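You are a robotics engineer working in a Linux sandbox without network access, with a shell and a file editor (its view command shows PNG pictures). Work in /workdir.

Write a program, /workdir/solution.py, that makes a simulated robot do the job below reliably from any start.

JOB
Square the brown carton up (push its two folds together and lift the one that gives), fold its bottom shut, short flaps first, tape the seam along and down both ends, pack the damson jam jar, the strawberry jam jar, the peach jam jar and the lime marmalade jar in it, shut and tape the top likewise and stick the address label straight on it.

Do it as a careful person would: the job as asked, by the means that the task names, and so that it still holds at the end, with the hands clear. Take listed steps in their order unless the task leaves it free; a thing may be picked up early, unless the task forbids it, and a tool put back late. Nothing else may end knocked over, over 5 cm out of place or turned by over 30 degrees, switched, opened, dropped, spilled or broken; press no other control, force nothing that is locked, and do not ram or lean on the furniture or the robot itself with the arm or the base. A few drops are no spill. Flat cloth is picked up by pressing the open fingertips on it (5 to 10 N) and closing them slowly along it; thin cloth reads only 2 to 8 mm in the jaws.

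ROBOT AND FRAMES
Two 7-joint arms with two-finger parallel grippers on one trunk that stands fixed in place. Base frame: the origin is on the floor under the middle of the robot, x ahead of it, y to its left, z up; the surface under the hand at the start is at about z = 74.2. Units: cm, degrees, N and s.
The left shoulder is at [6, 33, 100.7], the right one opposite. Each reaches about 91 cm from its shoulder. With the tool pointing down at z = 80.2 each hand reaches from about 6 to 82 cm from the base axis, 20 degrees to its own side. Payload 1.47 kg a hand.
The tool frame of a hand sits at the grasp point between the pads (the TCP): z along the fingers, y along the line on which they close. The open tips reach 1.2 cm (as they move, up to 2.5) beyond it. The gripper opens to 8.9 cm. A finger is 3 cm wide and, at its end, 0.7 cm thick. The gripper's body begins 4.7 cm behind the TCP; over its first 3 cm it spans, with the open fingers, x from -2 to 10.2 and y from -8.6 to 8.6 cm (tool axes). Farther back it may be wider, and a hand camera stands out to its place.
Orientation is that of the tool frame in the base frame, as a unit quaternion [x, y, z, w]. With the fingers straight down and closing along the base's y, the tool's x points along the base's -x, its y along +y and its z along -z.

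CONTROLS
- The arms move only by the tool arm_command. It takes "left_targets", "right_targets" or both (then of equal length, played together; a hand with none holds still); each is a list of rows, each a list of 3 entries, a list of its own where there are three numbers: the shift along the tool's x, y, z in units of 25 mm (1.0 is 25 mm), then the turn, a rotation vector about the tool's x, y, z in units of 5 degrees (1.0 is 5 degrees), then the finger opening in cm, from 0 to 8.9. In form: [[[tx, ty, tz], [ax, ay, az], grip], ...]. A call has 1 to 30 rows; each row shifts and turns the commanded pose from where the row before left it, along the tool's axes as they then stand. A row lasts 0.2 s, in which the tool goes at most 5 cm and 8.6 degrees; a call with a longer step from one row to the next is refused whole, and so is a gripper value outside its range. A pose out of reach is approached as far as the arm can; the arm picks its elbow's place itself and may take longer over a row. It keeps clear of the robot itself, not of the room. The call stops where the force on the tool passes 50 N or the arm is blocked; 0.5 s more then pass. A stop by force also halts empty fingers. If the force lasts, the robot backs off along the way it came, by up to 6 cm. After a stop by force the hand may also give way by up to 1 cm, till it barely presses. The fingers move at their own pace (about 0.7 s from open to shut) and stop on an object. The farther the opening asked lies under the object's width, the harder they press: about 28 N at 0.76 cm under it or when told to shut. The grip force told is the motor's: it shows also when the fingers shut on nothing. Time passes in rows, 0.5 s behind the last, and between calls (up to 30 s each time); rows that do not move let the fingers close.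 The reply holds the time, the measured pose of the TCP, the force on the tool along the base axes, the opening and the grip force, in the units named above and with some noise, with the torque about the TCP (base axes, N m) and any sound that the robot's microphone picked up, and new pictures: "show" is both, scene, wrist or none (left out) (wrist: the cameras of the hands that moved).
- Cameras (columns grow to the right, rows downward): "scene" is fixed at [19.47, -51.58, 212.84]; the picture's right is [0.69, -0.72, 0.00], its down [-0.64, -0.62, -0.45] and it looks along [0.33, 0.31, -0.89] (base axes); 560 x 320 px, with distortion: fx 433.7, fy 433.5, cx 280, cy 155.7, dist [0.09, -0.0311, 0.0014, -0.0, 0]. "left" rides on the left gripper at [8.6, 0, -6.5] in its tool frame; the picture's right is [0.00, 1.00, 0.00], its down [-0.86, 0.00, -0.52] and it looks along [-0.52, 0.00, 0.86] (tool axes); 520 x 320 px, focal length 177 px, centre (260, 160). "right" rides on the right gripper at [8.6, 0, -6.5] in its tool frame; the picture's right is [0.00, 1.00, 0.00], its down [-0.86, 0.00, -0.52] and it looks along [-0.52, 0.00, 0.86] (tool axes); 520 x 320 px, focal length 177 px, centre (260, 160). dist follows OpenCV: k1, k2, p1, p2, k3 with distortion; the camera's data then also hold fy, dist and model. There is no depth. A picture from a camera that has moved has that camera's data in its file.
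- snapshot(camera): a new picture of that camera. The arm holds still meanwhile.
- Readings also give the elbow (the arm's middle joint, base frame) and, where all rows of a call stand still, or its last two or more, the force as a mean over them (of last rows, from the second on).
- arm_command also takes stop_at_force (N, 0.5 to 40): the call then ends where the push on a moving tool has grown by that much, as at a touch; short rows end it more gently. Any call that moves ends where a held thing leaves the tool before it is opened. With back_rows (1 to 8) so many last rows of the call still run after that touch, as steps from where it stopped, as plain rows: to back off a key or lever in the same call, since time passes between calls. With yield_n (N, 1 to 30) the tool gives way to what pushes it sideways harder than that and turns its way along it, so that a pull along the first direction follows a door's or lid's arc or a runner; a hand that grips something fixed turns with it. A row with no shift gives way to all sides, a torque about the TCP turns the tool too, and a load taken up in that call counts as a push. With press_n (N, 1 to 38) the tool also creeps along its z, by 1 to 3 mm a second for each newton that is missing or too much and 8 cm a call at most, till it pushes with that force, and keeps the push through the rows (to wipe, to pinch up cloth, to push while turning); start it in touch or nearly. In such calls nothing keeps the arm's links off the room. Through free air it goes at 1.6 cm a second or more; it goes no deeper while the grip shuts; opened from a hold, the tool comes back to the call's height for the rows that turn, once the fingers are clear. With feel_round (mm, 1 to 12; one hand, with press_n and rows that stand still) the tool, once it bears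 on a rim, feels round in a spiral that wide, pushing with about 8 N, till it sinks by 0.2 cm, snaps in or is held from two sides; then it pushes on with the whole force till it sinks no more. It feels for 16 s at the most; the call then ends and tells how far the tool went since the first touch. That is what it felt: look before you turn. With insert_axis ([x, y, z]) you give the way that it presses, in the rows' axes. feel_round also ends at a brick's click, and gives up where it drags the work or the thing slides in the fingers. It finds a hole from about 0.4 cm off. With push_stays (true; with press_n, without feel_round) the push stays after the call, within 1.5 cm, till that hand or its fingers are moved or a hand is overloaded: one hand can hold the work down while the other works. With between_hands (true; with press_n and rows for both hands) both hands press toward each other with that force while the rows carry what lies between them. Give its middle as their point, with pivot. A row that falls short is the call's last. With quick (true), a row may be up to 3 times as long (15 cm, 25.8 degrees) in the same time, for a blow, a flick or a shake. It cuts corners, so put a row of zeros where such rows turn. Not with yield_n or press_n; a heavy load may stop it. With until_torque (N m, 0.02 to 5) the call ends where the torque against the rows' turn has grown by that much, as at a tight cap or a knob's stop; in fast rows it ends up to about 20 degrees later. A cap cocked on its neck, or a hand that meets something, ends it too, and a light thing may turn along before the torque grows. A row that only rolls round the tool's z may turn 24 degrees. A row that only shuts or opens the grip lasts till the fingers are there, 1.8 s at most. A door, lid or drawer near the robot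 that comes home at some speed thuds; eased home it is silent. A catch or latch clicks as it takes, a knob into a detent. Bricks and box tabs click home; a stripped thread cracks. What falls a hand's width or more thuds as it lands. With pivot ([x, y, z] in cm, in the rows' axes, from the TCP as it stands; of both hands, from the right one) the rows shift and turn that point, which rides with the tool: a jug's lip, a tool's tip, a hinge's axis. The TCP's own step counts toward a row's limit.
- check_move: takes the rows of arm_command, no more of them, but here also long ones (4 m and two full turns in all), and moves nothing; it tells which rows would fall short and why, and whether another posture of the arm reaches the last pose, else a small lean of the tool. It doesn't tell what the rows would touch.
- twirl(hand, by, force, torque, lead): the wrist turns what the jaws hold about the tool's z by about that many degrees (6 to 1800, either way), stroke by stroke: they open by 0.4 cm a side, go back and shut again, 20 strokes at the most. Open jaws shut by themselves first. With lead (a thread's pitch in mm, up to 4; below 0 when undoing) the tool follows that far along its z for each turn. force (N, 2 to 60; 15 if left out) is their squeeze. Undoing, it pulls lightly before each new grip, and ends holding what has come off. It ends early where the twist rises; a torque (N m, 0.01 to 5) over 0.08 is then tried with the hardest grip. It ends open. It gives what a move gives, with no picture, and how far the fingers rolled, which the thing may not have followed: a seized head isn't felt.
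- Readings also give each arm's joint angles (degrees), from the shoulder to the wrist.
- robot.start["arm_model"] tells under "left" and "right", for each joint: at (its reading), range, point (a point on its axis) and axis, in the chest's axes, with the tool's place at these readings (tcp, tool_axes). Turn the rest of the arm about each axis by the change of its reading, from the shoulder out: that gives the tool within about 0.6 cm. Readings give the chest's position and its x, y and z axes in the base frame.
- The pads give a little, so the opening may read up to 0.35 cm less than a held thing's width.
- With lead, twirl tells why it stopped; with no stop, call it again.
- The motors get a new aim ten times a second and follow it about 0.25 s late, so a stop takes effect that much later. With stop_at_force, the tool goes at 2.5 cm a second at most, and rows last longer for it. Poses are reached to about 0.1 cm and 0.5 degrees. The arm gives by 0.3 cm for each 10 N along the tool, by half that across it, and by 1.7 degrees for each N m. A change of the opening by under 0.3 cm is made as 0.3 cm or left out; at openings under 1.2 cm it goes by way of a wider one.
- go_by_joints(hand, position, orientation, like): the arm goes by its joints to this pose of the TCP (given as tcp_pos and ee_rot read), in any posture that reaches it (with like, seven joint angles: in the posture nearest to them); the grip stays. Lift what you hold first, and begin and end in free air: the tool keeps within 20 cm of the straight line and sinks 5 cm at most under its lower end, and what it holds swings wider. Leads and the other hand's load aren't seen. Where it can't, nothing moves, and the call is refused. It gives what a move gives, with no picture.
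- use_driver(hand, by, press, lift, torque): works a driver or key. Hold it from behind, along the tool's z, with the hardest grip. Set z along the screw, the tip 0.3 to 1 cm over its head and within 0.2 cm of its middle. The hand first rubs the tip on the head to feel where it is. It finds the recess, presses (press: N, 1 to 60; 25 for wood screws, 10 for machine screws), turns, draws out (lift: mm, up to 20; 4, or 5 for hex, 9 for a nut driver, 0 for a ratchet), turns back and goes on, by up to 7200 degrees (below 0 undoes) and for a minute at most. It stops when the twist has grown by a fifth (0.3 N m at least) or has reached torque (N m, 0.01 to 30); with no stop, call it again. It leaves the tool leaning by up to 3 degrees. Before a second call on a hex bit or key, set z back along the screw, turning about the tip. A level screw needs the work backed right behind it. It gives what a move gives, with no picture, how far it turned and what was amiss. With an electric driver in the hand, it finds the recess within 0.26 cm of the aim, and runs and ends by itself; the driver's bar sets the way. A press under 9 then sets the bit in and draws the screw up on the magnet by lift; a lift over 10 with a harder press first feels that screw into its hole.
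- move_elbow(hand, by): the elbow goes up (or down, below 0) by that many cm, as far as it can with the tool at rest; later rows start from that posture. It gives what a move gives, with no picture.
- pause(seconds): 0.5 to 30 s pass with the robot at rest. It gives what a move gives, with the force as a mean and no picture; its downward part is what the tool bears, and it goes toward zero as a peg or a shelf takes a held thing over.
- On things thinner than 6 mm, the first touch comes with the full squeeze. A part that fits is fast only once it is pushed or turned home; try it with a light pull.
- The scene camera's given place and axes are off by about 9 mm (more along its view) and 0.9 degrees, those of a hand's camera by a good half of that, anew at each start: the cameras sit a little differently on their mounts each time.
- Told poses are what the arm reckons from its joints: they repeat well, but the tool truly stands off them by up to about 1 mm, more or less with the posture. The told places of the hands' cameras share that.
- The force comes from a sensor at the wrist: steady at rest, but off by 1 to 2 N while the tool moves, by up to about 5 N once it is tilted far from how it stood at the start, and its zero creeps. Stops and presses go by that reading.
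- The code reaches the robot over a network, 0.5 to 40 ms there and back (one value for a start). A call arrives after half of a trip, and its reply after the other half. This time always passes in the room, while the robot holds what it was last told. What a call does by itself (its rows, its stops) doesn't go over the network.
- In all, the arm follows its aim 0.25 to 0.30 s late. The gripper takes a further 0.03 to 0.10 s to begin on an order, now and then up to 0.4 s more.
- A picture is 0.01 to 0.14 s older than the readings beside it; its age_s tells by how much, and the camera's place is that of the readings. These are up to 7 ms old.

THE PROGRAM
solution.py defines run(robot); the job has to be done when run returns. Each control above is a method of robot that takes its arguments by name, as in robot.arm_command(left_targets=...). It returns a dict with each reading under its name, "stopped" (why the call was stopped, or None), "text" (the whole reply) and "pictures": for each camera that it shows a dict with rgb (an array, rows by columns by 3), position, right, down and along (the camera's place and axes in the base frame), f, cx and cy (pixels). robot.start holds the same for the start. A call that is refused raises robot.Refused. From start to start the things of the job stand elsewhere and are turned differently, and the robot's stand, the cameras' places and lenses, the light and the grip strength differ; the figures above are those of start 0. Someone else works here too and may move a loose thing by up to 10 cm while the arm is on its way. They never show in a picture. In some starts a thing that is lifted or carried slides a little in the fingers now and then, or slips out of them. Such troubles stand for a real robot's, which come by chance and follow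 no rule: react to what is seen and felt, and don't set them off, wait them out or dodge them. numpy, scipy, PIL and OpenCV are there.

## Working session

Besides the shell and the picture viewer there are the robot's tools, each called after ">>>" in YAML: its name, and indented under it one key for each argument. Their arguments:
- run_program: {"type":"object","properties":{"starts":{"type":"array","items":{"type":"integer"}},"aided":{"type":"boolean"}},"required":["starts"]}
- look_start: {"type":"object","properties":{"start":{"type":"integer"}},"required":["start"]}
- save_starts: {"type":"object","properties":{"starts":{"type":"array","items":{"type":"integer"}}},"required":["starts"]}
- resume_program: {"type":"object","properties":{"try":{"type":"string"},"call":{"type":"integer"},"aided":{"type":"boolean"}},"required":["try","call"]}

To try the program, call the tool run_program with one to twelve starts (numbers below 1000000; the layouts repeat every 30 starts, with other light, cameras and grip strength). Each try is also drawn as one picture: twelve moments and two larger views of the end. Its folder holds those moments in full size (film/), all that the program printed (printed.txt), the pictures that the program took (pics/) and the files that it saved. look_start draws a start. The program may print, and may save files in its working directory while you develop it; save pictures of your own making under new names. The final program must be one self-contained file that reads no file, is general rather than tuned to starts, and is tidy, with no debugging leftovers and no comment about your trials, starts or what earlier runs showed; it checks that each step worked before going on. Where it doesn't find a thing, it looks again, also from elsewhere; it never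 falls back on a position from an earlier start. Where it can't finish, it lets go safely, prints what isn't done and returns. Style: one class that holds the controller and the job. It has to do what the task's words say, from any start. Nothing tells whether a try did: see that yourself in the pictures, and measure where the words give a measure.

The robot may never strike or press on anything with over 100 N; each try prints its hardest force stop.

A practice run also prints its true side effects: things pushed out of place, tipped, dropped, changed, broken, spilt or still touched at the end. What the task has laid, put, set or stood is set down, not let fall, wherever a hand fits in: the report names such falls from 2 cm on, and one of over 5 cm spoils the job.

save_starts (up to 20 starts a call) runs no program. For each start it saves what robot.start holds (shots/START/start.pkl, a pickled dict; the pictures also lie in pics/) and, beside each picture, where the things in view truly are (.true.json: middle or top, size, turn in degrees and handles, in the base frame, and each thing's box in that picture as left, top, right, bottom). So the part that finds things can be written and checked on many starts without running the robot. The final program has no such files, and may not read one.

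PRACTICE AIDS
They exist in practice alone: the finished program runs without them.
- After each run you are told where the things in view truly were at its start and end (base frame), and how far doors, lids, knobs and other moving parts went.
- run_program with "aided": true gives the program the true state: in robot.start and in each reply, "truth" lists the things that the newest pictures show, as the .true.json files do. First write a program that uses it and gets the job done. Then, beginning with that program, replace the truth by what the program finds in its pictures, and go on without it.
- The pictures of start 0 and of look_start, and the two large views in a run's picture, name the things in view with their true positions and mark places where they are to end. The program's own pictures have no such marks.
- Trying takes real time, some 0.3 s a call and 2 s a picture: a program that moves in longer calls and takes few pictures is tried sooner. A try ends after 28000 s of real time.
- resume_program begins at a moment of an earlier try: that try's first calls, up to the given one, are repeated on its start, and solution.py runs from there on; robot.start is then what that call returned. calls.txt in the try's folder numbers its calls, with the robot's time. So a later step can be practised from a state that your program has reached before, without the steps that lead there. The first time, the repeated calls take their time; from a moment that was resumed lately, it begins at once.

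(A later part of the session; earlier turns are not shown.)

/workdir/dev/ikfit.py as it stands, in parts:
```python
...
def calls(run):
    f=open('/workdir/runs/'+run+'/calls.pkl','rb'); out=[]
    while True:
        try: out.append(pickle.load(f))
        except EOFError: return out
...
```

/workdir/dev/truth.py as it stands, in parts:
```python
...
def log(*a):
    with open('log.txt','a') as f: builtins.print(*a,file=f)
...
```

>>> run_program:
  starts: [39,41,46,47,48,51,52,53]
  aided: true

```text
start 39: the program ran to its end; ended at 547 s after 307 calls; force stops 1, the hardest at 50 N; side effects: none; picture: runs/068_start39/film.png
truly, at the start (base frame, cm): brown carton middle [65.7, -24.8, 74.4], turned -92.0 degrees; damson jam jar middle [48.5, 8.6, 77.1], turned -107.0 degrees; brown carton inside top [61.7, -24.7, 81.5], turned -92.0 degrees; strawberry jam jar middle [53.1, -3.3, 77.1], turned 172.0 degrees; peach jam jar middle [57.6, 11.0, 77.1], turned 164.0 degrees; lime marmalade jar middle [62.4, 0.1, 77.1], turned -134.0 degrees; address label middle [71.0, -2.0, 81.5], turned -90.0 degrees; brown carton left bottom flap middle [58.0, -21.6, 75.0], turned to 0.0 degrees (shut 90.0, open 0.0); brown carton front bottom flap middle [57.6, -24.6, 74.4], turned to 0.0 degrees (shut 90.0, open 0.0); brown carton back bottom flap middle [57.1, -38.6, 75.3], turned to 0.0 degrees (shut 90.0, open 0.0); brown carton right bottom flap middle [57.4, -41.6, 74.6], turned to -0.0 degrees (shut 90.0, open 0.0); brown carton left wall middle [65.8, -21.8, 75.0], turned to 2.0 degrees (shut 90.0, open 0.0); brown carton back wall middle [65.3, -38.8, 75.3], turned to 178.0 degrees (shut 90.0, open 0.0); label feeder middle [73.6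, -2.0, 77.7], turned -90.0 degrees
truly, at the end (base frame, cm): brown carton middle [64.4, -50.1, 85.8], turned -50.0 degrees; damson jam jar middle [48.5, 8.6, 77.1], turned -107.0 degrees; brown carton inside top [69.9, -45.5, 89.8], turned -50.0 degrees; strawberry jam jar middle [53.1, -3.3, 77.1], turned 172.0 degrees; peach jam jar middle [57.6, 11.0, 77.1], turned 164.0 degrees; lime marmalade jar middle [62.4, 0.1, 77.1], turned -134.0 degrees; address label middle [71.0, -2.0, 81.5], turned -90.0 degrees; brown carton left bottom flap middle [65.7, -40.5, 90.0], turned to 89.7 degrees (shut 90.0, open 0.0); brown carton left wall middle [63.5, -37.7, 85.8], turned to 88.9 degrees (shut 90.0, open 0.0); brown carton front bottom flap middle [67.1, -47.8, 90.4], turned to 90.1 degrees (shut 90.0, open 0.0); brown carton back bottom flap middle [72.8, -43.4, 90.4], turned to 90.0 degrees (shut 90.0, open 0.0); brown carton right bottom flap middle [74.3, -50.6, 90.0], turned to 89.7 degrees (shut 90.0, open 0.0); brown carton left top flap middle [63.5, -37.7, 78.1], turned to 0.0 degrees (shut 90.0, open 0.0); brown carton back wall middle [75.6, -41.1, 85.8], turned to 91.1 degrees (shut 90.0, open 0.0); brown carton front top flap middle [64.4, -50.1, 77.7], turned to 0.6 degrees (shut 90.0, open 0.0); brown carton right wall middle [76.5, -53.4, 85.8], turned to 88.9 degrees (shut 90.0, open 0.0)
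truly, parts that move: brown carton left bottom flap turns from 90 (shut) to 0 (open) degrees: 0 at the start, 0 to 99.8 on the way, 89.7 at the end; brown carton front bottom flap turns from 90 (shut) to 0 (open) degrees: 0 at the start, -0.3 to 90.3 on the way, 90.1 at the end; brown carton back bottom flap turns from 90 (shut) to 0 (open) degrees: 0 at the start, 0 to 90.4 on the way, 90 at the end; brown carton right bottom flap turns from 90 (shut) to 0 (open) degrees: -0 at the start, -0 to 107.9 on the way, 89.7 at the end; brown carton left wall turns from 90 (shut) to 0 (open) degrees: 2 at the start, 2 to 135 on the way, 88.9 at the end; brown carton back wall turns from 90 (shut) to 0 (open) degrees: 178 at the start, 45 to 178 on the way, 91.1 at the end; brown carton right wall turns from 90 (shut) to 0 (open) degrees: 2 at the start, 2 to 135 on the way, 88.9 at the end; brown carton left top flap turns from 90 (shut) to 0 (open) degrees: 0 at the start, 0 to 0 on the way, 0 at the end
Stopped because a hand could not reach its place. Not done: shutting and taping its bottom, turning it over, opening it wide, packing the damson jam jar, packing the strawberry jam jar, packing the peach jam jar, packing the lime marmalade jar, shutting and taping its top, sticking the label on.

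start 41: the program ran to its end; ended at 425 s after 249 calls; force stops 0; side effects: jp gun is still touched; picture: runs/068_start41/film.png
truly, at the start (base frame, cm): brown carton middle [69.3, -24.0, 74.4], turned -77.0 degrees; damson jam jar middle [58.6, -0.4, 77.1], turned 26.0 degrees; brown carton inside top [65.5, -24.9, 81.5], turned -77.0 degrees; strawberry jam jar middle [60.3, 17.1, 77.1], turned 13.0 degrees; peach jam jar middle [71.0, 18.0, 77.1], turned -95.0 degrees; lime marmalade jar middle [58.6, 8.1, 77.1], turned 110.0 degrees; address label middle [71.2, 2.6, 81.5], turned -87.0 degrees; brown carton left bottom flap middle [61.1, -22.8, 75.0], turned to 0.0 degrees (shut 90.0, open 0.0); brown carton front bottom flap middle [61.4, -25.9, 74.4], turned to 0.0 degrees (shut 90.0, open 0.0); brown carton left wall middle [68.6, -21.1, 75.0], turned to 2.0 degrees (shut 90.0, open 0.0); brown carton back bottom flap middle [64.6, -39.5, 75.3], turned to 0.0 degrees (shut 90.0, open 0.0)
truly, at the end (base frame, cm): brown carton middle [74.7, -44.4, 85.8], turned -44.0 degrees; damson jam jar middle [58.6, -0.4, 77.1], turned 26.0 degrees; brown carton inside top [79.6, -39.3, 89.8], turned -44.0 degrees; strawberry jam jar middle [60.3, 17.1, 77.1], turned 13.0 degrees; peach jam jar middle [71.0, 18.0, 77.1], turned -95.0 degrees; lime marmalade jar middle [58.6, 8.1, 77.1], turned 110.0 degrees; address label middle [71.2, 2.6, 81.5], turned -87.0 degrees; red tape gun middle [71.7, -46.1, 113.3], turned -74.0 degrees; brown carton front bottom flap middle [77.1, -41.9, 90.4], turned to 90.1 degrees (shut 90.0, open 0.0); brown carton left bottom flap middle [74.9, -34.7, 90.0], turned to 89.7 degrees (shut 90.0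, open 0.0); brown carton back bottom flap middle [82.2, -36.7, 90.4], turned to 90.0 degrees (shut 90.0, open 0.0); brown carton right bottom flap middle [84.4, -43.9, 90.0], turned to 89.7 degrees (shut 90.0, open 0.0); brown carton left wall middle [72.3, -32.2, 85.8], turned to 89.9 degrees (shut 90.0, open 0.0); brown carton back wall middle [84.6, -34.1, 85.8], turned to 90.1 degrees (shut 90.0, open 0.0); brown carton right wall middle [87.0, -46.3, 85.8], turned to 89.9 degrees (shut 90.0, open 0.0); brown carton front top flap middle [74.7, -44.4, 77.7], turned to 0.4 degrees (shut 90.0, open 0.0)
truly, parts that move: brown carton left bottom flap turns from 90 (shut) to 0 (open) degrees: 0 at the start, 0 to 99 on the way, 89.7 at the end; brown carton front bottom flap turns from 90 (shut) to 0 (open) degrees: 0 at the start, -0.1 to 90.3 on the way, 90.1 at the end; brown carton left wall turns from 90 (shut) to 0 (open) degrees: 2 at the start, 2 to 134.9 on the way, 89.9 at the end; brown carton back bottom flap turns from 90 (shut) to 0 (open) degrees: 0 at the start, 0 to 90.4 on the way, 90 at the end; brown carton left top flap turns from 90 (shut) to 0 (open) degrees: 0 at the start, 0 to 0 on the way, 0 at the end; brown carton front top flap turns from 90 (shut) to 0 (open) degrees: 0 at the start, -0.1 to 1.5 on the way, 0.4 at the end; brown carton back wall turns from 90 (shut) to 0 (open) degrees: 178 at the start, 45.1 to 178 on the way, 90.1 at the end; brown carton back top flap turns from 90 (shut) to 0 (open) degrees: 0 at the start, 0 to 2 on the way, 1.6 at the end
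Stopped because a hand could not reach its place. Not done: shutting and taping its bottom, turning it over, opening it wide, packing the damson jam jar, packing the strawberry jam jar, packing the peach jam jar, packing the lime marmalade jar, shutting and taping its top, sticking the label on.

start 46: the program ran to its end; ended at 1088 s after 581 calls; force stops 0; side effects: jp gun is still touched; picture: runs/068_start46/film.png
truly, at the start (base frame, cm): damson jam jar middle [53.1, 16.0, 77.1], turned -105.0 degrees; brown carton inside top [57.6, -20.1, 81.5], turned -90.0 degrees; strawberry jam jar middle [52.6, 4.3, 77.1], turned 130.0 degrees; peach jam jar middle [65.0, 18.1, 77.1], turned 14.0 degrees; lime marmalade jar middle [63.2, 5.2, 77.1], turned 116.0 degrees; address label middle [75.2, 8.2, 81.5], turned -85.0 degrees; brown carton left bottom flap middle [53.8, -17.0, 75.0], turned to 0.0 degrees (shut 90.0, open 0.0); brown carton front bottom flap middle [53.4, -20.0, 74.4], turned to 0.0 degrees (shut 90.0, open 0.0); brown carton left wall middle [61.6, -17.1, 75.0], turned to 2.0 degrees (shut 90.0, open 0.0); brown carton back bottom flap middle [53.3, -34.0, 75.3], turned to 0.0 degrees (shut 90.0, open 0.0); brown carton back wall middle [61.5, -34.1, 75.3], turned to 178.0 degrees (shut 90.0, open 0.0); brown carton left top flap middle [69.3, -17.1, 75.0], turned to 0.0 degrees (shut 90.0, open 0.0); brown carton front top flap middle [69.7, -20.2, 74.4], turned to 0.0 degrees (shut 90.0, open 0.0); brown carton back top flap middle [69.6, -34.1, 75.3], turned to 0.0 degrees (shut 90.0, open 0.0)
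truly, at the end (base frame, cm): brown carton middle [65.4, -15.1, 78.9], turned -42.0 degrees; address label middle [75.2, 8.2, 81.5], turned -85.0 degrees; red tape gun middle [67.5, -53.0, 100.0], turned -20.0 degrees; brown carton right top flap middle [65.5, -25.0, 83.1], turned to 89.8 degrees (shut 90.0, open 0.0); brown carton right wall middle [68.2, -27.4, 78.9], turned to 88.4 degrees (shut 90.0, open 0.0); brown carton back top flap middle [58.4, -23.3, 83.5], turned to 90.1 degrees (shut 90.0, open 0.0); brown carton back wall middle [56.0, -26.0, 78.9], turned to 91.6 degrees (shut 90.0, open 0.0); brown carton front top flap middle [63.0, -17.7, 83.5], turned to 90.2 degrees (shut 90.0, open 0.0); brown carton left top flap middle [55.9, -16.0, 83.1], turned to 89.8 degrees (shut 90.0, open 0.0); carton leaflet middle [100.2, -49.0, 87.3], turned -93.0 degrees
truly, parts that move: brown carton left bottom flap turns from 90 (shut) to 0 (open) degrees: 0 at the start, 0 to 101.5 on the way, 89.7 at the end; brown carton front bottom flap turns from 90 (shut) to 0 (open) degrees: 0 at the start, -0.1 to 90.3 on the way, 90 at the end; brown carton left wall turns from 90 (shut) to 0 (open) degrees: 2 at the start, 2 to 135 on the way, 88.4 at the end; brown carton back bottom flap turns from 90 (shut) to 0 (open) degrees: 0 at the start, -3.2 to 90.3 on the way, 90 at the end; brown carton back wall turns from 90 (shut) to 0 (open) degrees: 178 at the start, 45 to 178 on the way, 91.6 at the end; brown carton left top flap turns from 90 (shut) to 0 (open) degrees: 0 at the start, -2.9 to 90 on the way, 89.8 at the end; brown carton front top flap turns from 90 (shut) to 0 (open) degrees: 0 at the start, -62.7 to 90.3 on the way, 90.2 at the end; brown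 carton back top flap turns from 90 (shut) to 0 (open) degrees: 0 at the start, -60.5 to 90.3 on the way, 90.1 at the end
Stopped because a hand could not reach its place. Not done: shutting and taping its top, sticking the label on.

start 47: the program ran to its end; ended at 1075 s after 573 calls; force stops 0; side effects: none; picture: runs/068_start47/film.png
truly, at the start (base frame, cm): damson jam jar middle [58.0, 3.3, 77.1], turned 87.0 degrees; brown carton inside top [56.9, -20.8, 81.5], turned -108.0 degrees; strawberry jam jar middle [48.9, 4.5, 77.1], turned 135.0 degrees; peach jam jar middle [53.7, 14.0, 77.1], turned 19.0 degrees; lime marmalade jar middle [68.8, 16.2, 77.1], turned 177.0 degrees; address label middle [71.0, 3.0, 81.5], turned -90.0 degrees; brown carton back bottom flap middle [48.6, -32.8, 75.3], turned to 0.0 degrees (shut 90.0, open 0.0); brown carton front bottom flap middle [52.9, -19.5, 74.4], turned to 0.0 degrees (shut 90.0, open 0.0); brown carton left bottom flap middle [54.2, -16.8, 75.0], turned to 0.0 degrees (shut 90.0, open 0.0); brown carton back wall middle [56.3, -35.3, 75.3], turned to 178.0 degrees (shut 90.0, open 0.0); brown carton left wall middle [61.6, -19.2, 75.0], turned to 2.0 degrees (shut 90.0, open 0.0); brown carton back top flap middle [64.0, -37.8, 75.3], turned to 0.0 degrees (shut 90.0, open 0.0); brown carton left top flap middle [68.9, -21.6, 75.0], turned to 0.0 degrees (shut 90.0, open 0.0); brown carton front top flap middle [68.4, -24.5, 74.4], turned to 0.0 degrees (shut 90.0, open 0.0)
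truly, at the end (base frame, cm): brown carton middle [66.3, -15.3, 78.9], turned -40.0 degrees; address label middle [61.7, -20.6, 83.7], turned -130.0 degrees; brown carton back top flap middle [59.6, -23.8, 83.5], turned to 89.9 degrees (shut 90.0, open 0.0); brown carton left top flap middle [56.8, -16.6, 83.1], turned to 89.7 degrees (shut 90.0, open 0.0); brown carton back wall middle [57.3, -26.5, 78.9], turned to 91.3 degrees (shut 90.0, open 0.0); brown carton right top flap middle [66.8, -25.2, 83.1], turned to 89.7 degrees (shut 90.0, open 0.0); brown carton front top flap middle [64.0, -18.0, 83.5], turned to 90.0 degrees (shut 90.0, open 0.0); brown carton left wall middle [54.0, -14.3, 78.9], turned to 88.7 degrees (shut 90.0, open 0.0); brown carton right wall middle [69.6, -27.5, 78.9], turned to 88.7 degrees (shut 90.0, open 0.0)
truly, parts that move: brown carton back bottom flap turns from 90 (shut) to 0 (open) degrees: 0 at the start, 0 to 90.3 on the way, 90 at the end; brown carton front bottom flap turns from 90 (shut) to 0 (open) degrees: 0 at the start, -0.6 to 90.3 on the way, 90 at the end; brown carton left bottom flap turns from 90 (shut) to 0 (open) degrees: 0 at the start, 0 to 101.7 on the way, 89.7 at the end; brown carton back wall turns from 90 (shut) to 0 (open) degrees: 178 at the start, 45 to 178 on the way, 91.3 at the end; brown carton left wall turns from 90 (shut) to 0 (open) degrees: 2 at the start, 2 to 135 on the way, 88.7 at the end; brown carton back top flap turns from 90 (shut) to 0 (open) degrees: 0 at the start, -60 to 90.3 on the way, 89.9 at the end; brown carton left top flap turns from 90 (shut) to 0 (open) degrees: 0 at the start, -3 to 90 on the way, 89.7 at the end; brown carton front top flap turns from 90 (shut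) to 0 (open) degrees: 0 at the start, -63 to 90.3 on the way, 90 at the end

start 48: the program ran to its end; ended at 1170 s after 615 calls; force stops 0; side effects: none; picture: runs/068_start48/film.png
truly, at the start (base frame, cm): damson jam jar middle [52.7, 1.9, 77.1], turned -3.0 degrees; brown carton inside top [62.9, -24.8, 81.5], turned -105.0 degrees; strawberry jam jar middle [60.8, -6.2, 77.1], turned 46.0 degrees; peach jam jar middle [53.0, -6.3, 77.1], turned 178.0 degrees; lime marmalade jar middle [59.8, 11.0, 77.1], turned 147.0 degrees; address label middle [71.2, 3.8, 81.5], turned -86.0 degrees; label feeder middle [73.8, 4.0, 77.7], turned -86.0 degrees; brown carton front bottom flap middle [58.9, -23.7, 74.4], turned to 0.0 degrees (shut 90.0, open 0.0); brown carton left bottom flap middle [60.0, -20.9, 75.0], turned to 0.0 degrees (shut 90.0, open 0.0); brown carton back bottom flap middle [55.1, -37.2, 75.3], turned to 0.0 degrees (shut 90.0, open 0.0); brown carton left wall middle [67.5, -22.9, 75.0], turned to 2.0 degrees (shut 90.0, open 0.0); brown carton back wall middle [63.0, -39.3, 75.3], turned to 178.0 degrees (shut 90.0, open 0.0)
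truly, at the end (base frame, cm): brown carton middle [65.9, -20.7, 78.9], turned -47.0 degrees; address label middle [60.5, -25.6, 83.7], turned -137.0 degrees; brown carton back top flap middle [58.2, -28.3, 83.5], turned to 90.0 degrees (shut 90.0, open 0.0); brown carton left top flap middle [56.3, -20.8, 83.1], turned to 89.7 degrees (shut 90.0, open 0.0); brown carton back wall middle [55.6, -30.7, 78.9], turned to 91.1 degrees (shut 90.0, open 0.0); brown carton right top flap middle [65.2, -30.6, 83.1], turned to 89.7 degrees (shut 90.0, open 0.0); brown carton front top flap middle [63.3, -23.1, 83.5], turned to 90.0 degrees (shut 90.0, open 0.0); brown carton left wall middle [53.8, -18.3, 78.9], turned to 88.9 degrees (shut 90.0, open 0.0)
truly, parts that move: brown carton front bottom flap turns from 90 (shut) to 0 (open) degrees: 0 at the start, -0.2 to 90.3 on the way, 90 at the end; brown carton left bottom flap turns from 90 (shut) to 0 (open) degrees: 0 at the start, 0 to 102.8 on the way, 89.7 at the end; brown carton back bottom flap turns from 90 (shut) to 0 (open) degrees: 0 at the start, -0.1 to 90.3 on the way, 90 at the end; brown carton left wall turns from 90 (shut) to 0 (open) degrees: 2 at the start, 2 to 135 on the way, 88.9 at the end; brown carton back wall turns from 90 (shut) to 0 (open) degrees: 178 at the start, 45 to 178 on the way, 91.1 at the end; brown carton left top flap turns from 90 (shut) to 0 (open) degrees: 0 at the start, -3 to 90 on the way, 89.7 at the end; brown carton front top flap turns from 90 (shut) to 0 (open) degrees: 0 at the start, -63 to 90.3 on the way, 90 at the end; brown carton back top flap turns from 90 (shut) to 0 (open) degrees: 0 at the start, -60.2 to 90.3 on the way, 90 at the end

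start 51: the program ran to its end; ended at 1087 s after 579 calls; force stops 0; side effects: none; picture: runs/068_start51/film.png
truly, at the start (base frame, cm): brown carton middle [60.9, -10.0, 74.4], turned -96.0 degrees; damson jam jar middle [60.5, 24.8, 77.1], turned 36.0 degrees; brown carton inside top [57.0, -9.6, 81.5], turned -96.0 degrees; strawberry jam jar middle [53.1, 12.2, 77.1], turned -3.0 degrees; peach jam jar middle [73.3, 24.4, 77.1], turned -159.0 degrees; lime marmalade jar middle [60.8, 7.7, 77.1], turned -64.0 degrees; address label middle [74.9, 11.9, 81.5], turned -92.0 degrees; brown carton left bottom flap middle [53.5, -6.2, 75.0], turned to 0.0 degrees (shut 90.0, open 0.0); brown carton front bottom flap middle [52.8, -9.1, 74.4], turned to 0.0 degrees (shut 90.0, open 0.0); brown carton back bottom flap middle [51.3, -23.1, 75.3], turned to 0.0 degrees (shut 90.0, open 0.0); brown carton left wall middle [61.2, -7.0, 75.0], turned to 2.0 degrees (shut 90.0, open 0.0); brown carton right bottom flap middle [51.4, -26.1, 74.6], turned to -0.0 degrees (shut 90.0, open 0.0); brown carton back wall middle [59.4, -23.9, 75.3], turned to 178.0 degrees (shut 90.0, open 0.0); brown carton right wall middle [59.1, -26.9, 74.6], turned to 2.0 degrees (shut 90.0, open 0.0); brown carton left top flap middle [68.9, -7.8, 75.0], turned to 0.0 degrees (shut 90.0, open 0.0); brown carton front top flap middle [69.0, -10.9, 74.4], turned to 0.0 degrees (shut 90.0, open 0.0)
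truly, at the end (base frame, cm): brown carton middle [64.1, -12.2, 78.9], turned -39.0 degrees; address label middle [59.3, -17.8, 83.7], turned -129.0 degrees; brown carton back top flap middle [57.4, -20.6, 83.5], turned to 90.0 degrees (shut 90.0, open 0.0); brown carton back wall middle [55.1, -23.4, 78.9], turned to 91.0 degrees (shut 90.0, open 0.0); brown carton right top flap middle [64.7, -22.0, 83.1], turned to 89.7 degrees (shut 90.0, open 0.0); brown carton left top flap middle [54.5, -13.5, 83.1], turned to 89.7 degrees (shut 90.0, open 0.0); brown carton front top flap middle [61.8, -14.9, 83.5], turned to 90.0 degrees (shut 90.0, open 0.0); brown carton right wall middle [67.5, -24.3, 78.9], turned to 89.0 degrees (shut 90.0, open 0.0); brown carton left wall middle [51.7, -11.3, 78.9], turned to 89.0 degrees (shut 90.0, open 0.0)
truly, parts that move: brown carton left bottom flap turns from 90 (shut) to 0 (open) degrees: 0 at the start, 0 to 103 on the way, 89.7 at the end; brown carton front bottom flap turns from 90 (shut) to 0 (open) degrees: 0 at the start, 0 to 90.3 on the way, 90 at the end; brown carton back bottom flap turns from 90 (shut) to 0 (open) degrees: 0 at the start, -0.1 to 90.3 on the way, 90 at the end; brown carton left wall turns from 90 (shut) to 0 (open) degrees: 2 at the start, 2 to 134.8 on the way, 89 at the end; brown carton right bottom flap turns from 90 (shut) to 0 (open) degrees: -0 at the start, -0 to 104.8 on the way, 89.7 at the end; brown carton back wall turns from 90 (shut) to 0 (open) degrees: 178 at the start, 45.2 to 178 on the way, 91 at the end; brown carton right wall turns from 90 (shut) to 0 (open) degrees: 2 at the start, 2 to 134.8 on the way, 89 at the end; brown carton left top flap turns from 90 (shut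) to 0 (open) degrees: 0 at the start, -2.9 to 90 on the way, 89.7 at the end

start 52: the program ran to its end; ended at 940 s after 514 calls; force stops 0; side effects: jp gun is still touched; picture: runs/068_start52/film.png
truly, at the start (base frame, cm): brown carton middle [70.9, -18.2, 74.4], turned -107.0 degrees; damson jam jar middle [60.3, 21.1, 77.1], turned 140.0 degrees; brown carton inside top [67.1, -17.1, 81.5], turned -107.0 degrees; strawberry jam jar middle [60.4, 8.1, 77.1], turned -168.0 degrees; peach jam jar middle [70.6, 21.1, 77.1], turned -137.0 degrees; lime marmalade jar middle [68.1, 4.4, 77.1], turned 112.0 degrees; address label middle [81.0, 8.0, 81.5], turned -90.0 degrees; brown carton back bottom flap middle [59.1, -29.3, 75.3], turned to 0.0 degrees (shut 90.0, open 0.0); brown carton front bottom flap middle [63.1, -15.9, 74.4], turned to 0.0 degrees (shut 90.0, open 0.0); brown carton left bottom flap middle [64.4, -13.1, 75.0], turned to 0.0 degrees (shut 90.0, open 0.0); brown carton right bottom flap middle [58.6, -32.2, 74.6], turned to -0.0 degrees (shut 90.0, open 0.0); brown carton back wall middle [66.8, -31.6, 75.3], turned to 178.0 degrees (shut 90.0, open 0.0); brown carton left wall middle [71.8, -15.3, 75.0], turned to 2.0 degrees (shut 90.0, open 0.0)
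truly, at the end (base frame, cm): brown carton middle [67.6, -13.7, 78.9], turned -42.0 degrees; strawberry jam jar middle [68.4, -19.9, 78.0], turned -125.0 degrees; address label middle [81.0, 8.0, 81.5], turned -90.0 degrees; red tape gun middle [72.7, -46.2, 103.5], turned -36.0 degrees; brown carton right top flap middle [67.7, -23.6, 83.1], turned to 89.9 degrees (shut 90.0, open 0.0); brown carton back top flap middle [60.6, -21.9, 83.5], turned to 90.1 degrees (shut 90.0, open 0.0); brown carton right wall middle [70.4, -25.9, 78.9], turned to 88.6 degrees (shut 90.0, open 0.0); brown carton back wall middle [58.2, -24.5, 78.9], turned to 91.4 degrees (shut 90.0, open 0.0); brown carton front top flap middle [65.2, -16.3, 83.5], turned to 90.3 degrees (shut 90.0, open 0.0); brown carton left top flap middle [58.0, -14.6, 83.1], turned to 89.9 degrees (shut 90.0, open 0.0); carton leaflet middle [101.0, -44.4, 87.3], turned -89.0 degrees; brown carton left wall middle [55.3, -12.3, 78.9], turned to 88.6 degrees (shut 90.0, open 0.0)
truly, parts that move: brown carton back bottom flap turns from 90 (shut) to 0 (open) degrees: 0 at the start, 0 to 90.3 on the way, 90 at the end; brown carton front bottom flap turns from 90 (shut) to 0 (open) degrees: 0 at the start, -0.3 to 90.3 on the way, 90 at the end; brown carton left bottom flap turns from 90 (shut) to 0 (open) degrees: 0 at the start, 0 to 101.2 on the way, 89.7 at the end; brown carton right bottom flap turns from 90 (shut) to 0 (open) degrees: -0 at the start, -0 to 104.1 on the way, 89.7 at the end; brown carton back wall turns from 90 (shut) to 0 (open) degrees: 178 at the start, 46.1 to 178 on the way, 91.4 at the end; brown carton left wall turns from 90 (shut) to 0 (open) degrees: 2 at the start, 2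 to 133.9 on the way, 88.6 at the end; brown carton left top flap turns from 90 (shut) to 0 (open) degrees: 0 at the start, -3.8 to 90 on the way, 89.9 at the end; brown carton front top flap turns from 90 (shut) to 0 (open) degrees: 0 at the start, -62.4 to 90.3 on the way, 90.3 at the end
Stopped because a hand could not reach its place. Not done: shutting and taping its top, sticking the label on.

start 53: the program ran to its end; ended at 1035 s after 559 calls; force stops 0; side effects: none; picture: runs/068_start53/film.png
truly, at the start (base frame, cm): brown carton middle [59.8, -12.6, 74.4], turned -109.0 degrees; damson jam jar middle [52.1, 20.0, 77.1], turned 113.0 degrees; brown carton inside top [56.1, -11.3, 81.5], turned -109.0 degrees; strawberry jam jar middle [60.2, 9.1, 77.1], turned -101.0 degrees; peach jam jar middle [50.4, 8.8, 77.1], turned -55.0 degrees; lime marmalade jar middle [63.7, 23.5, 77.1], turned 173.0 degrees; address label middle [71.0, 13.0, 81.5], turned -90.0 degrees; brown carton front bottom flap middle [52.1, -9.9, 74.4], turned to 0.0 degrees (shut 90.0, open 0.0); brown carton left bottom flap middle [53.5, -7.2, 75.0], turned to 0.0 degrees (shut 90.0, open 0.0); brown carton back bottom flap middle [47.5, -23.2, 75.3], turned to 0.0 degrees (shut 90.0, open 0.0); brown carton left wall middle [60.8, -9.7, 75.0], turned to 2.0 degrees (shut 90.0, open 0.0); brown carton right bottom flap middle [46.9, -26.1, 74.6], turned to -0.0 degrees (shut 90.0, open 0.0); brown carton back wall middle [55.2, -25.8, 75.3], turned to 178.0 degrees (shut 90.0, open 0.0); brown carton right wall middle [54.2, -28.7, 74.6], turned to 2.0 degrees (shut 90.0, open 0.0); brown carton left top flap middle [68.1, -12.3, 75.0], turned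 to 0.0 degrees (shut 90.0, open 0.0); brown carton front top flap middle [67.5, -15.2, 74.4], turned to 0.0 degrees (shut 90.0, open 0.0)
truly, at the end (base frame, cm): brown carton middle [64.2, -11.3, 78.9], turned -36.0 degrees; address label middle [59.6, -17.2, 83.7], turned -126.0 degrees; brown carton back top flap middle [57.9, -20.1, 83.5], turned to 90.0 degrees (shut 90.0, open 0.0); brown carton back wall middle [55.8, -23.0, 78.9], turned to 90.5 degrees (shut 90.0, open 0.0); brown carton left top flap middle [54.6, -13.3, 83.1], turned to 89.7 degrees (shut 90.0, open 0.0); brown carton right top flap middle [65.3, -21.1, 83.1], turned to 89.7 degrees (shut 90.0, open 0.0); brown carton front top flap middle [62.1, -14.2, 83.5], turned to 90.0 degrees (shut 90.0, open 0.0); brown carton left wall middle [51.7, -11.2, 78.9], turned to 89.5 degrees (shut 90.0, open 0.0); brown carton right wall middle [68.2, -23.2, 78.9], turned to 89.5 degrees (shut 90.0, open 0.0); red tape gun middle [62.5, -50.9, 76.9], turned -4.0 degrees
truly, parts that move: brown carton front bottom flap turns from 90 (shut) to 0 (open) degrees: 0 at the start, 0 to 90.3 on the way, 90 at the end; brown carton left bottom flap turns from 90 (shut) to 0 (open) degrees: 0 at the start, 0 to 102.1 on the way, 89.7 at the end; brown carton back bottom flap turns from 90 (shut) to 0 (open) degrees: 0 at the start, 0 to 90.3 on the way, 90 at the end; brown carton left wall turns from 90 (shut) to 0 (open) degrees: 2 at the start, 2 to 134.9 on the way, 89.5 at the end; brown carton right bottom flap turns from 90 (shut) to 0 (open) degrees: -0 at the start, -0 to 111.4 on the way, 89.7 at the end; brown carton back wall turns from 90 (shut) to 0 (open) degrees: 178 at the start, 45.1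 to 178 on the way, 90.5 at the end; brown carton right wall turns from 90 (shut) to 0 (open) degrees: 2 at the start, 2 to 134.9 on the way, 89.5 at the end; brown carton left top flap turns from 90 (shut) to 0 (open) degrees: 0 at the start, -2.9 to 90 on the way, 89.7 at the end
```

```bash
cd /workdir && cat > dev/t.sh <<'E'
#!/bin/bash
# troubles and milestones of the last n runs
cd /workdir; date; for R in $(ls -d runs/* | tail -${1:-1}); do echo "== $R $(grep -c DONE $R/log.txt) steps; $(tail -1 $R/calls.txt | cut -d' ' -f1-3)"; grep -E "TROUBLE|!!|label on lid" $R/log.txt | grep -v "row 1'\]" | sed -E 's/ L\[.*//; s/; the commanded pose is now the measured one//; s/out of reach, approached as far as the arm can//' | awk '{k=$0; gsub(/[-0-9.]+/,"",k); if (k!=p) print; else n++; p=k} END{if(n)print "  (+" n " alike)"}' | cut -c1-${2:-200} | head -${3:-12}; tail -1 $R/printed.txt | cut -c1-100; done
E
dev/t.sh 8 230
```

```text
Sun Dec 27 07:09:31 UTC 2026
== runs/068_start39 4 steps; 307 547.3 s
  !! 150  ['left hand : row 13 (row 13: the arm is stretched; short by 2.0 cm and 0.0 degrees)'] [[15, 77, 78, 26, 147, -49, -152], [-11, -13, 14, 123, 36, 32, 106]]
  !! 212 stopped (right hand): the force on the tool passed its limit at 50 N (the readings are from after the stop); t [] [[3, 59, 90, 61, 92, -31, -100], [-3, -47, 32, 141, 10, 25, 141]]
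212 TROUBLE hard stop
  !! 244  ['left hand : row 17 (row 17: the arm is stretched; short by 1.8 cm and 1.0 degrees)'] [[43, 65, 19, 26, -23, 46, 13], [-4, -13, 0, 102, 0, 90, -4]]
244 TROUBLE a hand could not reach its place
  !! 263  ['left hand : row 17 (row 17: the arm is stretched; short by 1.4 cm and 1.0 degrees)'] [[45, 67, 18, 23, -22, 46, 13], [-4, -13, 0, 102, 0, 90, -4]]
263 TROUBLE a hand could not reach its place
  !! 282  ['left hand : row 17 (row 17: the arm is stretched; short by 1.7 cm and 1.0 degrees)'] [[45, 70, 19, 18, -23, 49, 12], [-4, -13, 0, 102, 0, 91, -4]]
282 TROUBLE a hand could not reach its place
  !! 301  ['left hand : row 17 (row 17: the arm is stretched; short by 1.8 cm and 1.0 degrees)'] [[45, 68, 19, 21, -22, 48, 12], [-4, -13, 0, 102, 0, 90, -4]]
301 TROUBLE a hand could not reach its place
  (+2 alike)
Stopped because a hand could not reach its place. Not done: shutting and taping its bottom, turning 
== runs/068_start41 4 steps; 248 425.3 s
  !! 156  ['left hand : row 13 (row 13: the arm is stretched; short by 2.7 cm and 0.0 degrees)'] [[13, 79, 92, 27, 130, -52, -147], [-6, -7, 11, 119, 44, 29, 98]]
  !! 228 go_by_joints the robot refused a move (it found no way there; nothing moved)
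  !! 230  ['right hand : row 2 (row 2: the arm is stretched; short by 1.4 cm and 5.0 degrees)'] [[-8, -29, 2, 119, 1, 89, -6], [-20, 52, 95, 25, 109, -71, -54]]
230 TROUBLE a hand could not reach its place
  !! 231  ['right hand : row 2 (row 2: the arm is stretched; short by 0.7 cm and 2.0 degrees)'] [[-8, -29, 2, 119, 1, 89, -6], [-22, 56, 110, 28, 94, -77, -60]]
231 TROUBLE a hand could not reach its place
  !! 232  ['right hand : row 2 (row 2: the arm is stretched; short by 1.4 cm and 5.0 degrees)'] [[-8, -29, 2, 119, 1, 89, -6], [-24, 58, 113, 29, 91, -79, -64]]
232 TROUBLE a hand could not reach its place
  !! 233  ['right hand : row 2 (row 2: the arm is stretched; short by 0.7 cm and 2.0 degrees)'] [[-8, -29, 2, 119, 1, 89, -6], [-24, 59, 115, 29, 90, -81, -72]]
233 TROUBLE a hand could not reach its place
  !! 234  ['right hand : row 2 (row 2: the arm is stretched; short by 1.4 cm and 5.0 degrees)'] [[-8, -29, 2, 119, 1, 89, -6], [-24, 59, 115, 25, 90, -82, -79]]
234 TROUBLE a hand could not reach its place
Stopped because a hand could not reach its place. Not done: shutting and taping its bottom, turning 
== runs/068_start46 11 steps; 580 1088.2 s
  !! 149  ['left hand : row 14 (row 14: the arm is stretched; short by 1.1 cm and 0.0 degrees)'] [[14, 78, 79, 24, 144, -47, -150], [-7, -10, 14, 122, 51, 30, 91]]
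368 TROUBLE the carton is not to be seen as it should stand
  !! 563 go_by_joints the robot refused a move (it found no way there; nothing moved)
  !! 565  ['right hand : row 20 (row 20: joint 6 at its end (1 is at the shoulder); short by 0.7 cm and 2.0 degrees)'] [[-7, -29, 1, 118, 0, 90, -6], [143, -65, -79, 31, 100, -93, -144]]
565 TROUBLE a hand could not reach its place
  !! 566  ['right hand : row 1 (row 1: joint 6 at its end (1 is at the shoulder); short by 0.7 cm and 2.0 degrees)'] [[-7, -29, 1, 118, 0, 90, -6], [143, -66, -78, 29, 98, -94, -147]]
566 TROUBLE a hand could not reach its place
  !! 567  ['right hand : row 1 (row 1: joint 6 at its end (1 is at the shoulder); short by 1.3 cm and 5.0 degrees)'] [[-7, -29, 1, 118, 0, 90, -6], [143, -66, -78, 29, 98, -94, -147]]
567 TROUBLE a hand could not reach its place
  !! 568  ['right hand : row 1 (row 1: joint 6 at its end (1 is at the shoulder); short by 0.7 cm and 2.0 degrees)'] [[-7, -29, 1, 118, 0, 90, -6], [143, -66, -77, 30, 97, -94, -150]]
568 TROUBLE a hand could not reach its place
  !! 569  ['right hand : row 1 (row 1: joint 6 at its end (1 is at the shoulder); short by 0.9 cm and 3.0 degrees)'] [[-7, -29, 1, 118, 0, 90, -6], [142, -66, -78, 31, 98, -94, -151]]
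Stopped because a hand could not reach its place. Not done: shutting and taping its top, sticking th
== runs/068_start47 13 steps; 573 1075.2 s
  !! 156  ['left hand : row 14 (row 14: the arm is stretched; short by 1.1 cm and 0.0 degrees)'] [[13, 78, 79, 25, 144, -47, -150], [-8, -8, 16, 118, 32, 31, 110]]
319 TROUBLE the fingers missed the strawberry jam jar
568 label on lid [-0.23  0.1 ] -0.34
== runs/068_start48 13 steps; 615 1170.0 s
358 TROUBLE a jar did not get down to its place
610 label on lid [-0.23 -0.1 ] 0.34
  (+2 alike)
== runs/068_start51 13 steps; 579 1087.3 s
574 label on lid [-0.14 -0.16] 0.78
== runs/068_start52 11 steps; 512 939.7 s
  !! 154  ['left hand : row 14 (row 14: the arm is stretched; short by 1.8 cm and 0.0 degrees)'] [[12, 78, 80, 25, 142, -47, -149], [-4, -5, 13, 117, 45, 30, 97]]
  !! 259 go_by_joints the robot refused a move (it found no way there; nothing moved)
  !! 495  ['right hand : row 13 (row 13: the arm is stretched; short by 0.7 cm and 2.0 degrees)'] [[-7, -29, 1, 119, 1, 90, -6], [153, -62, -82, 25, 103, -84, -110]]
495 TROUBLE a hand could not reach its place
  !! 496  ['right hand : row 1 (row 1: the arm is stretched; short by 0.7 cm and 2.0 degrees)'] [[-7, -29, 1, 119, 1, 90, -6], [155, -62, -82, 21, 103, -85, -115]]
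496 TROUBLE a hand could not reach its place
  !! 497  ['right hand : row 1 (row 1: the arm is stretched; short by 1.3 cm and 5.0 degrees)'] [[-7, -29, 1, 119, 1, 90, -6], [155, -62, -82, 21, 103, -85, -115]]
497 TROUBLE a hand could not reach its place
  !! 498  ['right hand : row 1 (row 1: the arm is stretched; short by 1.1 cm and 4.0 degrees)'] [[-7, -29, 1, 119, 1, 90, -6], [156, -62, -84, 18, 104, -85, -117]]
498 TROUBLE a hand could not reach its place
  !! 499  ['right hand : row 1 (row 1: the arm is stretched; short by 1.0 cm and 3.0 degrees)'] [[-7, -29, 1, 119, 1, 90, -6], [154, -62, -84, 22, 105, -85, -117]]
499 TROUBLE a hand could not reach its place
Stopped because a hand could not reach its place. Not done: shutting and taping its top, sticking th
== runs/068_start53 13 steps; 558 1035.3 s
309 TROUBLE the fingers came down on the strawberry jam jar
  !! 486 go_by_joints the robot refused a move (it found no way there; nothing moved)
  !! 493  ['right hand : row 2 (row 2: joint 6, 7 at its end (1 is at the shoulder); short by 1.5 cm and 0.0 degrees)'] [[-7, -29, 1, 118, 1, 90, -6], [130, -52, -99, 53, 125, -94, -175]]
554 label on lid [-0.28 -0.2 ] -0.37
```

```bash
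cd /workdir && R=runs/068_start39; sed -n '/DONE standing/,/^15[3-9] /p' $R/log.txt | grep -v "^[0-9]* roll" | cut -c1-230 | head -60
```

```text
71 DONE standing it bottom up L[-68.9,-13.6,23.8] F[0.4,0.1,-0.3] w0.0 [-7,-29,1,119,0,90,-6] R[0.1,-8.0,24.5] F[0.3,-0.3,0.2] w8.8 [-2,-34,2,130,1,62,-1]
73 pinched L[-68.9,-13.6,23.8] F[0.2,-0.0,-0.3] w0.0 [-7,-29,1,119,0,90,-6] R[-0.1,-7.2,7.6] F[0.0,0.1,-0.1] w0.4 [-19,-13,18,131,5,61,85]
78 carton fit on flaps [ 62.16 -26.94 -46.79 -11.59   0.16   0.01   0.  ] 0.97
      true [62.2,-27.1,85.8] -47.4 wall 78.7
79 short ready L[-13.4,0.0,9.0] F[0.2,-0.3,-0.3] w0.0 [25,20,21,110,-23,11,17] R[13.5,0.7,8.9] F[0.0,0.0,-0.3] w0.0 [-13,35,12,69,-1,70,44]
80 short over L[-5.7,0.1,4.5] F[2.5,0.7,3.1] w0.0 [33,37,14,91,-27,12,20] R[5.3,0.9,3.8] F[-2.7,-0.6,7.3] w0.0 [-10,23,13,96,0,54,48]
83 short released L[-16.3,8.0,17.2] F[0.1,-0.2,-0.2] w0.0 [3,10,36,111,-1,21,-7] R[6.7,0.7,17.8] F[0.0,0.0,0.0] w0.0 [-10,22,13,74,0,77,48]
      rbo=64.3 babo=0.0 fbo=-0.3 lbo=59.2 rw=90.2 lw=90.2 baw=89.8 rt=-0.0 lt=0.0 | bc[-1.3,-7.3,0.0] rw[8.9,-0.1,0.0] lw[-11.5,-0.1,0.0] baw[-1.4,7.1,0.0] -47.0
90 carton fit on flaps [ 61.27 -25.97 -47.03   0.92  58.61   0.39   0.27] 0.92
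90 carton fit on flaps [ 61.27 -25.97 -47.03   0.92  58.61   0.39   0.27] 0.92
90 carton fit on flaps [ 62.62 -24.61 -39.83  -7.07  61.8   28.48 -11.69] 0.85
      flaps front bottom flap=-0.3 left bottom flap=59.2 back bottom flap=0.0 right bottom flap=64.3 front top flap=-0.2 left top flap=0.0
      true [61.2,-26.1,85.8] -46.8 wall 90.2
93 shorts held L[-13.3,7.0,12.7] F[0.2,-0.2,-0.1] w4.0 [38,16,7,103,131,0,-134] R[-0.0,-2.4,4.4] F[0.3,0.7,3.2] w7.6 [-15,16,24,105,-8,59,148]
95 pinched L[-7.0,7.1,9.5] F[1.1,-0.6,0.0] w0.4 [40,30,5,89,128,0,-132] R[-0.0,-2.4,4.3] F[0.1,0.1,2.8] w7.6 [-15,16,24,105,-8,59,148]
96 far flap L[-7.0,3.1,7.5] F[1.0,-1.4,-0.2] w0.4 [105,74,-72,87,152,-1,-138] R[-0.0,-2.4,4.3] F[0.1,0.6,2.6] w7.6 [-15,16,24,105,-8,59,148]
98 near ready L[-7.1,3.2,7.5] F[0.1,0.1,1.5] w0.4 [105,74,-72,87,152,-1,-138] R[-2.1,-10.7,9.3] F[0.4,0.3,0.1] w0.0 [-20,-14,13,136,32,45,109]
99 near flap L[-7.1,3.6,7.5] F[1.0,2.8,-0.2] w0.4 [104,74,-71,86,151,-2,-138] R[-1.9,-2.4,6.9] F[-0.8,-2.6,4.1] w0.0 [-17,-1,19,128,28,36,118]
100 near held L[-7.1,3.3,7.5] F[0.1,2.5,0.2] w0.4 [104,74,-71,86,151,-1,-137] R[4.6,-2.1,5.9] F[-1.2,-1.9,7.8] w0.0 [-18,8,15,118,25,38,115]
104 over L[-5.0,-0.1,10.6] F[0.5,0.9,0.4] w8.9 [34,52,38,51,128,-37,-152] R[4.6,-2.1,5.7] F[-0.6,-0.3,5.8] w0.0 [-18,8,15,118,25,37,115]
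105 hold L[-4.9,-0.2,6.3] F[1.7,-0.8,5.9] w3.6 [34,47,31,66,126,-25,-141] R[4.6,-2.1,5.7] F[0.1,-0.1,4.7] w0.0 [-18,8,15,118,25,37,115]
112 shut L[-4.9,-0.4,5.8] F[1.9,0.1,17.1] w3.6 [36,44,26,70,125,-21,-136] R[4.5,-12.1,17.3] F[-0.1,0.1,-0.3] w0.0 [-24,-9,8,118,26,59,110]
      lbo=90.0 fbo=90.3 lw=88.9 babo=90.3 baw=91.1 rbo=90.0 lt=0.0 ft=0.8 bat=0.5 | bc[0.1,-7.1,0.0] lw[-10.3,-0.4,0.0] baw[-0.4,7.2,0.0] -44.0
115 carton fit on flaps [ 61.03 -25.71 -44.19  -0.62  90.    90.    90.  ] 0.97
      true [61.2,-25.9,85.8] -44.6 wall 88.9
119 gun fit [ 63.02 -64.47   0.89] 0.86
123 gun fit [ 62.93 -64.53   0.61] 0.84
125 at gun L[-4.6,-0.1,5.8] F[1.8,0.3,16.8] w3.7 [36,44,26,70,125,-22,-136] R[27.0,-30.4,-10.2] F[-0.1,0.1,0.1] w6.5 [-60,38,30,111,80,8,-120]
127 gun level L[-4.6,-0.1,5.8] F[1.1,0.3,17.2] w3.7 [36,44,26,70,125,-22,-136] R[24.9,-32.4,11.0] F[0.1,0.3,-3.7] w2.2 [-33,18,-2,91,7,62,-38]
128 gun in hand [49.57 -0.02  0.44] 0.96
131 gun in hand [48.82  0.11  0.05] 0.98
149 half way L[-4.6,-0.1,5.8] F[0.9,0.3,17.0] w3.7 [36,44,26,70,125,-22,-136] R[0.1,1.3,24.2] F[0.9,0.2,3.7] w2.2 [-11,-13,14,123,36,32,106] roller[2.5,-0.1,1.6]
  !! 150  ['left hand out of reach, approached as far as the arm can: row 13 (row 13: the arm is stretched; short by 2.0 cm and 0.0 degrees)'] [[15, 77, 78, 26, 147, -49, -152], [-11, -13, 14, 123, 36, 32, 106]]
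158 anchored L[-4.4,5.8,5.5] F[0.4,-0.2,0.0] w0.0 [9,78,77,37,146,-42,-150] R[0.1,1.4,24.2] F[0.3,0.1,4.1] w2.2 [-11,-13,14,123,36,32,106] roller[2.5,-0.1,1.6]
```

```bash
cd /workdir && for R in runs/06[78]*; do echo -n "$R: "; grep -E "^[0-9]+ (half way|cut) |go_by_joints" $R/log.txt | sed -E 's/^([0-9]+) (half way|cut) .* R\[.* w[0-9.]+ (\[[^]]*\]).*/\1\2\3/; s/ *!! ([0-9]+) go_by.*/REFUSED\1/; s/half way/h/' | tr '\n' ' '; echo; done
```

```text
runs/067_start39: 150h[-11,-14,15,125,40,30,103] 185cut[-16,-52,40,138,31,29,126] 416h[-9,-8,19,129,29,16,119] 466cut[-29,-51,58,136,29,24,141] 
runs/067_start40: 145h[4,-12,11,123,45,32,94] 177cut[0,-53,36,140,40,28,114] 502h[9,-6,14,129,49,14,98] 530cut[-10,-47,55,141,37,16,130] 
runs/067_start41: 150h[-7,-9,12,121,46,27,97] 183cut[-15,-46,41,137,35,22,121] 
runs/067_start44: 162h[-7,-11,22,120,37,32,106] 194cut[-8,-50,42,135,30,31,127] 436h[-8,-4,27,126,38,17,107] 469cut[-13,-45,65,148,30,7,143] 
runs/067_start46: 167h[0,-7,9,116,21,34,118] 201cut[-12,-44,41,132,15,32,139] 285h[-7,-8,10,117,48,40,86] 317cut[4,-50,22,145,36,26,106] 900h[0,-10,11,131,17,21,128] 934cut[-22,-54,56,136,25,32,144] 
runs/067_start47: 150h[-8,-9,16,120,35,31,107] 183cut[-13,-47,41,136,26,27,130] 484h[-13,-3,20,128,0,8,156] 528cut[-55,-58,72,120,36,33,148] 
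runs/068_start39: 149h[-11,-13,14,123,36,32,106] 208cut[-4,-45,32,138,9,27,141] 
runs/068_start41: 155h[-6,-7,11,119,44,28,98] 223cut[-82,18,144,110,114,-52,20] REFUSED228 
runs/068_start46: 148h[-7,-10,14,122,51,29,91] 183cut[-6,-46,36,140,35,20,118] 526h[-4,-9,16,131,59,18,86] 558cut[39,-14,18,122,121,-38,30] REFUSED563 
runs/068_start47: 155h[-8,-8,16,118,31,31,110] 190cut[-10,-44,39,134,18,28,135] 459h[-8,-5,20,126,42,20,100] 494cut[-16,-47,50,143,33,18,128] 
runs/068_start48: 150h[-14,-13,13,124,42,30,100] 183cut[-19,-52,40,139,34,28,123] 499h[-9,-9,16,130,42,19,103] 532cut[-21,-52,51,143,34,23,131] 
runs/068_start51: 149h[-5,-10,16,121,44,31,98] 182cut[-7,-48,39,138,34,25,120] 459h[-4,-9,19,130,41,19,103] 492cut[-12,-51,50,143,31,22,133] 
runs/068_start52: 153h[-4,-5,13,117,44,29,97] 187cut[-9,-42,39,137,32,20,120] REFUSED259 454h[0,-3,13,126,54,16,91] 488cut[12,-11,41,116,126,-34,24] REFUSED493 
runs/068_start53: 154h[-11,-11,21,122,48,30,95] 186cut[-8,-49,40,139,38,25,118] 447h[6,-8,8,130,58,19,85] 481cut[51,-15,9,124,118,-38,31] REFUSED486 
```

```bash
cd /workdir && cat dev/ikfit.py | head -50; cat dev/study6.py | head -60; grep -n "go_by_joints" runs/068_start46/calls.txt | sed -n '1p;$p' | cut -c1-400
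```

```text
import glob,sys,pickle
exec(''.join(open(f).read() for f in sorted(glob.glob('/workdir/dev/p[0-9]_*.py')))); exec(open('/workdir/dev/kin.py').read())
np.set_printoptions(precision=1,suppress=True,linewidth=200)
st=pickle.load(open('/workdir/shots/2/start.pkl','rb'))
ARM={h:Arm(st['arm_model'][h],np.array(st['chest position']),np.array(st['chest axes'])) for h in HANDS}
def calls(run):
    f=open('/workdir/runs/'+run+'/calls.pkl','rb'); out=[]
    while True:
        try: out.append(pickle.load(f))
        except EOFError: return out
def jac(A,q):
    p,R,P,X_=A.fk(q); return np.vstack([np.cross(X_,p-P).T/30,X_.T])
def follow(A,q,p1,R1,n,W=np.ones(7)):
    p0,R0=A.fk(q)[:2]; rv=cv2.Rodrigues(R1@R0.T)[0].ravel()
    for f in np.linspace(0,1,n+1)[1:]:
        p,R=p0+(p1-p0)*f,cv2.Rodrigues(rv*f)[0]@R0
        for it in range(3):
            pp,RR,P,X_=A.fk(q); e=np.r_[(p-pp)/30,cv2.Rodrigues(R@RR.T)[0].ravel()]; J=np.vstack([np.cross(X_,pp-P).T/30,X_.T])*W
            q=q+W*(J.T@np.linalg.solve(J@J.T+1e-6*np.eye(6),e))
    return q
if __name__=='__main__':
    run,a,b=sys.argv[1],int(sys.argv[2]),int(sys.argv[3]); h='right'; A=ARM[h]
    for c in calls(run):
        if a<=c['n']<=b and c['name']=='arm_command' and h+'_targets' in c['kw']:
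            q0=np.radians(c['before'][h][0]); q1=np.radians(c['after'][h+'_joint angles']); p1,R1=A.fk(q1)[:2]
            q=follow(A,q0,p1,R1,10); n=np.linalg.svd(jac(A,q1))[2][-1]; n*=np.sign(n[2])
            print(c['n'],len(c['kw'][h+'_targets']),np.degrees(q1).round(),'move %.1f'%np.degrees(np.linalg.norm(q1-q0)),'null err %.1f'%np.degrees((q1-q)@n),(n*10).round(),'sv %.3f'%np.linalg.svd(jac(A,q1))[1][-1])
exec(open('/workdir/dev/study5.py').read().split("if __name__=='__main__':\n    sag")[0])
import json
MATS=pickle.load(open('/workdir/dev/mats.pkl','rb'))
def nearest(pose,like):
    q,e=A.ik(*pose[:2],np.radians(like),iters=200)
    for k in range(25):
        n=np.linalg.svd(jac(A,q))[2][-1]; q,e=A.ik(*pose[:2],q+0.5*n*(n@(np.radians(like)-q)))
    return q
def along(q,poses,rec):
    p,R=A.fk(q)[:2]; b.aim['right']=(p,R,0)
    for pose in b.path({'right':poses},3,6,1,True)['right'][1:]:
        q=follow(A,q,*pose[:2],1); rec.append((q,reach_left_over('right',pose)))
    return q
def metrics(rec):
    Q=np.degrees([r[0] for r in rec]); P_=np.array([A.fk(r[0])[2] for r in rec])
    lim=np.minimum(Q-np.degrees(A.lo),np.degrees(A.hi)-Q).min(0); lim[3]=99
    beyond=abs(P_[:,3]-[-18,0,100])-[8.5,9,60]
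    return dict(lim=lim.min(),J=lim.argmin()+1,J4=Q[:,3].max(),reach=min(r[1] for r in rec),wrist=np.linalg.norm(P_[:,4]-SH,axis=1).min(),beam=min(segd(P[3],P[4],SH,np.array([0,0,100.7])) for P in P_[::2]),mast=np.linalg.norm(np.maximum(beyond,0),axis=1).min(),low=P_[:,3,2].min())
def show(m): return 'lim %d(J%d) J4 %d reach %.0f wrist %.0f beam %.0f mast %.0f low %d'%tuple(m[k] for k in('lim','J','J4','reach','wrist','beam','mast','low'))
def js(q): return str(np.degrees(q).round().astype(int).tolist()).replace(' ','')
def layout(k):
    T={}
    for f in glob.glob(f'/workdir/shots/{k}/pics/*.true.json'): T.update({t['name']:t for t in json.load(open(f))['things']})
    b.mat=np.r_[MATS[k],MAT_TOP]; b.jars={n:np.array(T[n]['centre']) for n in JARS if n in T}; b.gun=np.array([b.mat[0]+1.5,b.mat[1]-33,GUN_HEIGHT]),6
if __name__=='__main__':
    sag(45)
    for k in (0,1,5,6,9,10,19,20,13):
        layout(k); place_,u=b.working_place(); b.set_carton(place_,turned(Z,3)@u,'on flaps')
        q=nearest(b.over_gun(),ELBOW_OUT); r0=[]; qg=along(q,[b.on_gun(8,0),b.on_gun(0,0)],r0); q=along(qg,[b.on_gun(5,0),b.over_gun()],r0)
        r1=[]; q1=along(q,[b.holding_gun(ROLLER_AT_WALL+8,12,35),b.holding_gun(*PASS[0])],r1)
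        r2=[]; q2=along(q1,[b.holding_gun(*p) for p in PASS[1:]],r2)
        r3=[]; q3=along(q2,[b.holding_gun(ROLLER_AT_WALL+8,12,35),b.over_gun(),b.on_gun(7,0),b.on_gun(0,0)],r3)
        print(k,b.mat[:2],'d %.0f'%np.linalg.norm((b.middle-SH)[:2]),'over',js(q),'gun',js(qg),show(metrics(r0)))
        print('    start',js(q1),show(metrics(r1))); print('    end',js(q2),show(metrics(r2))); print('    back',js(q3),show(metrics(r3)))
1:1 3.4 s go_by_joints
579:579 1088.2 s go_by_joints
```

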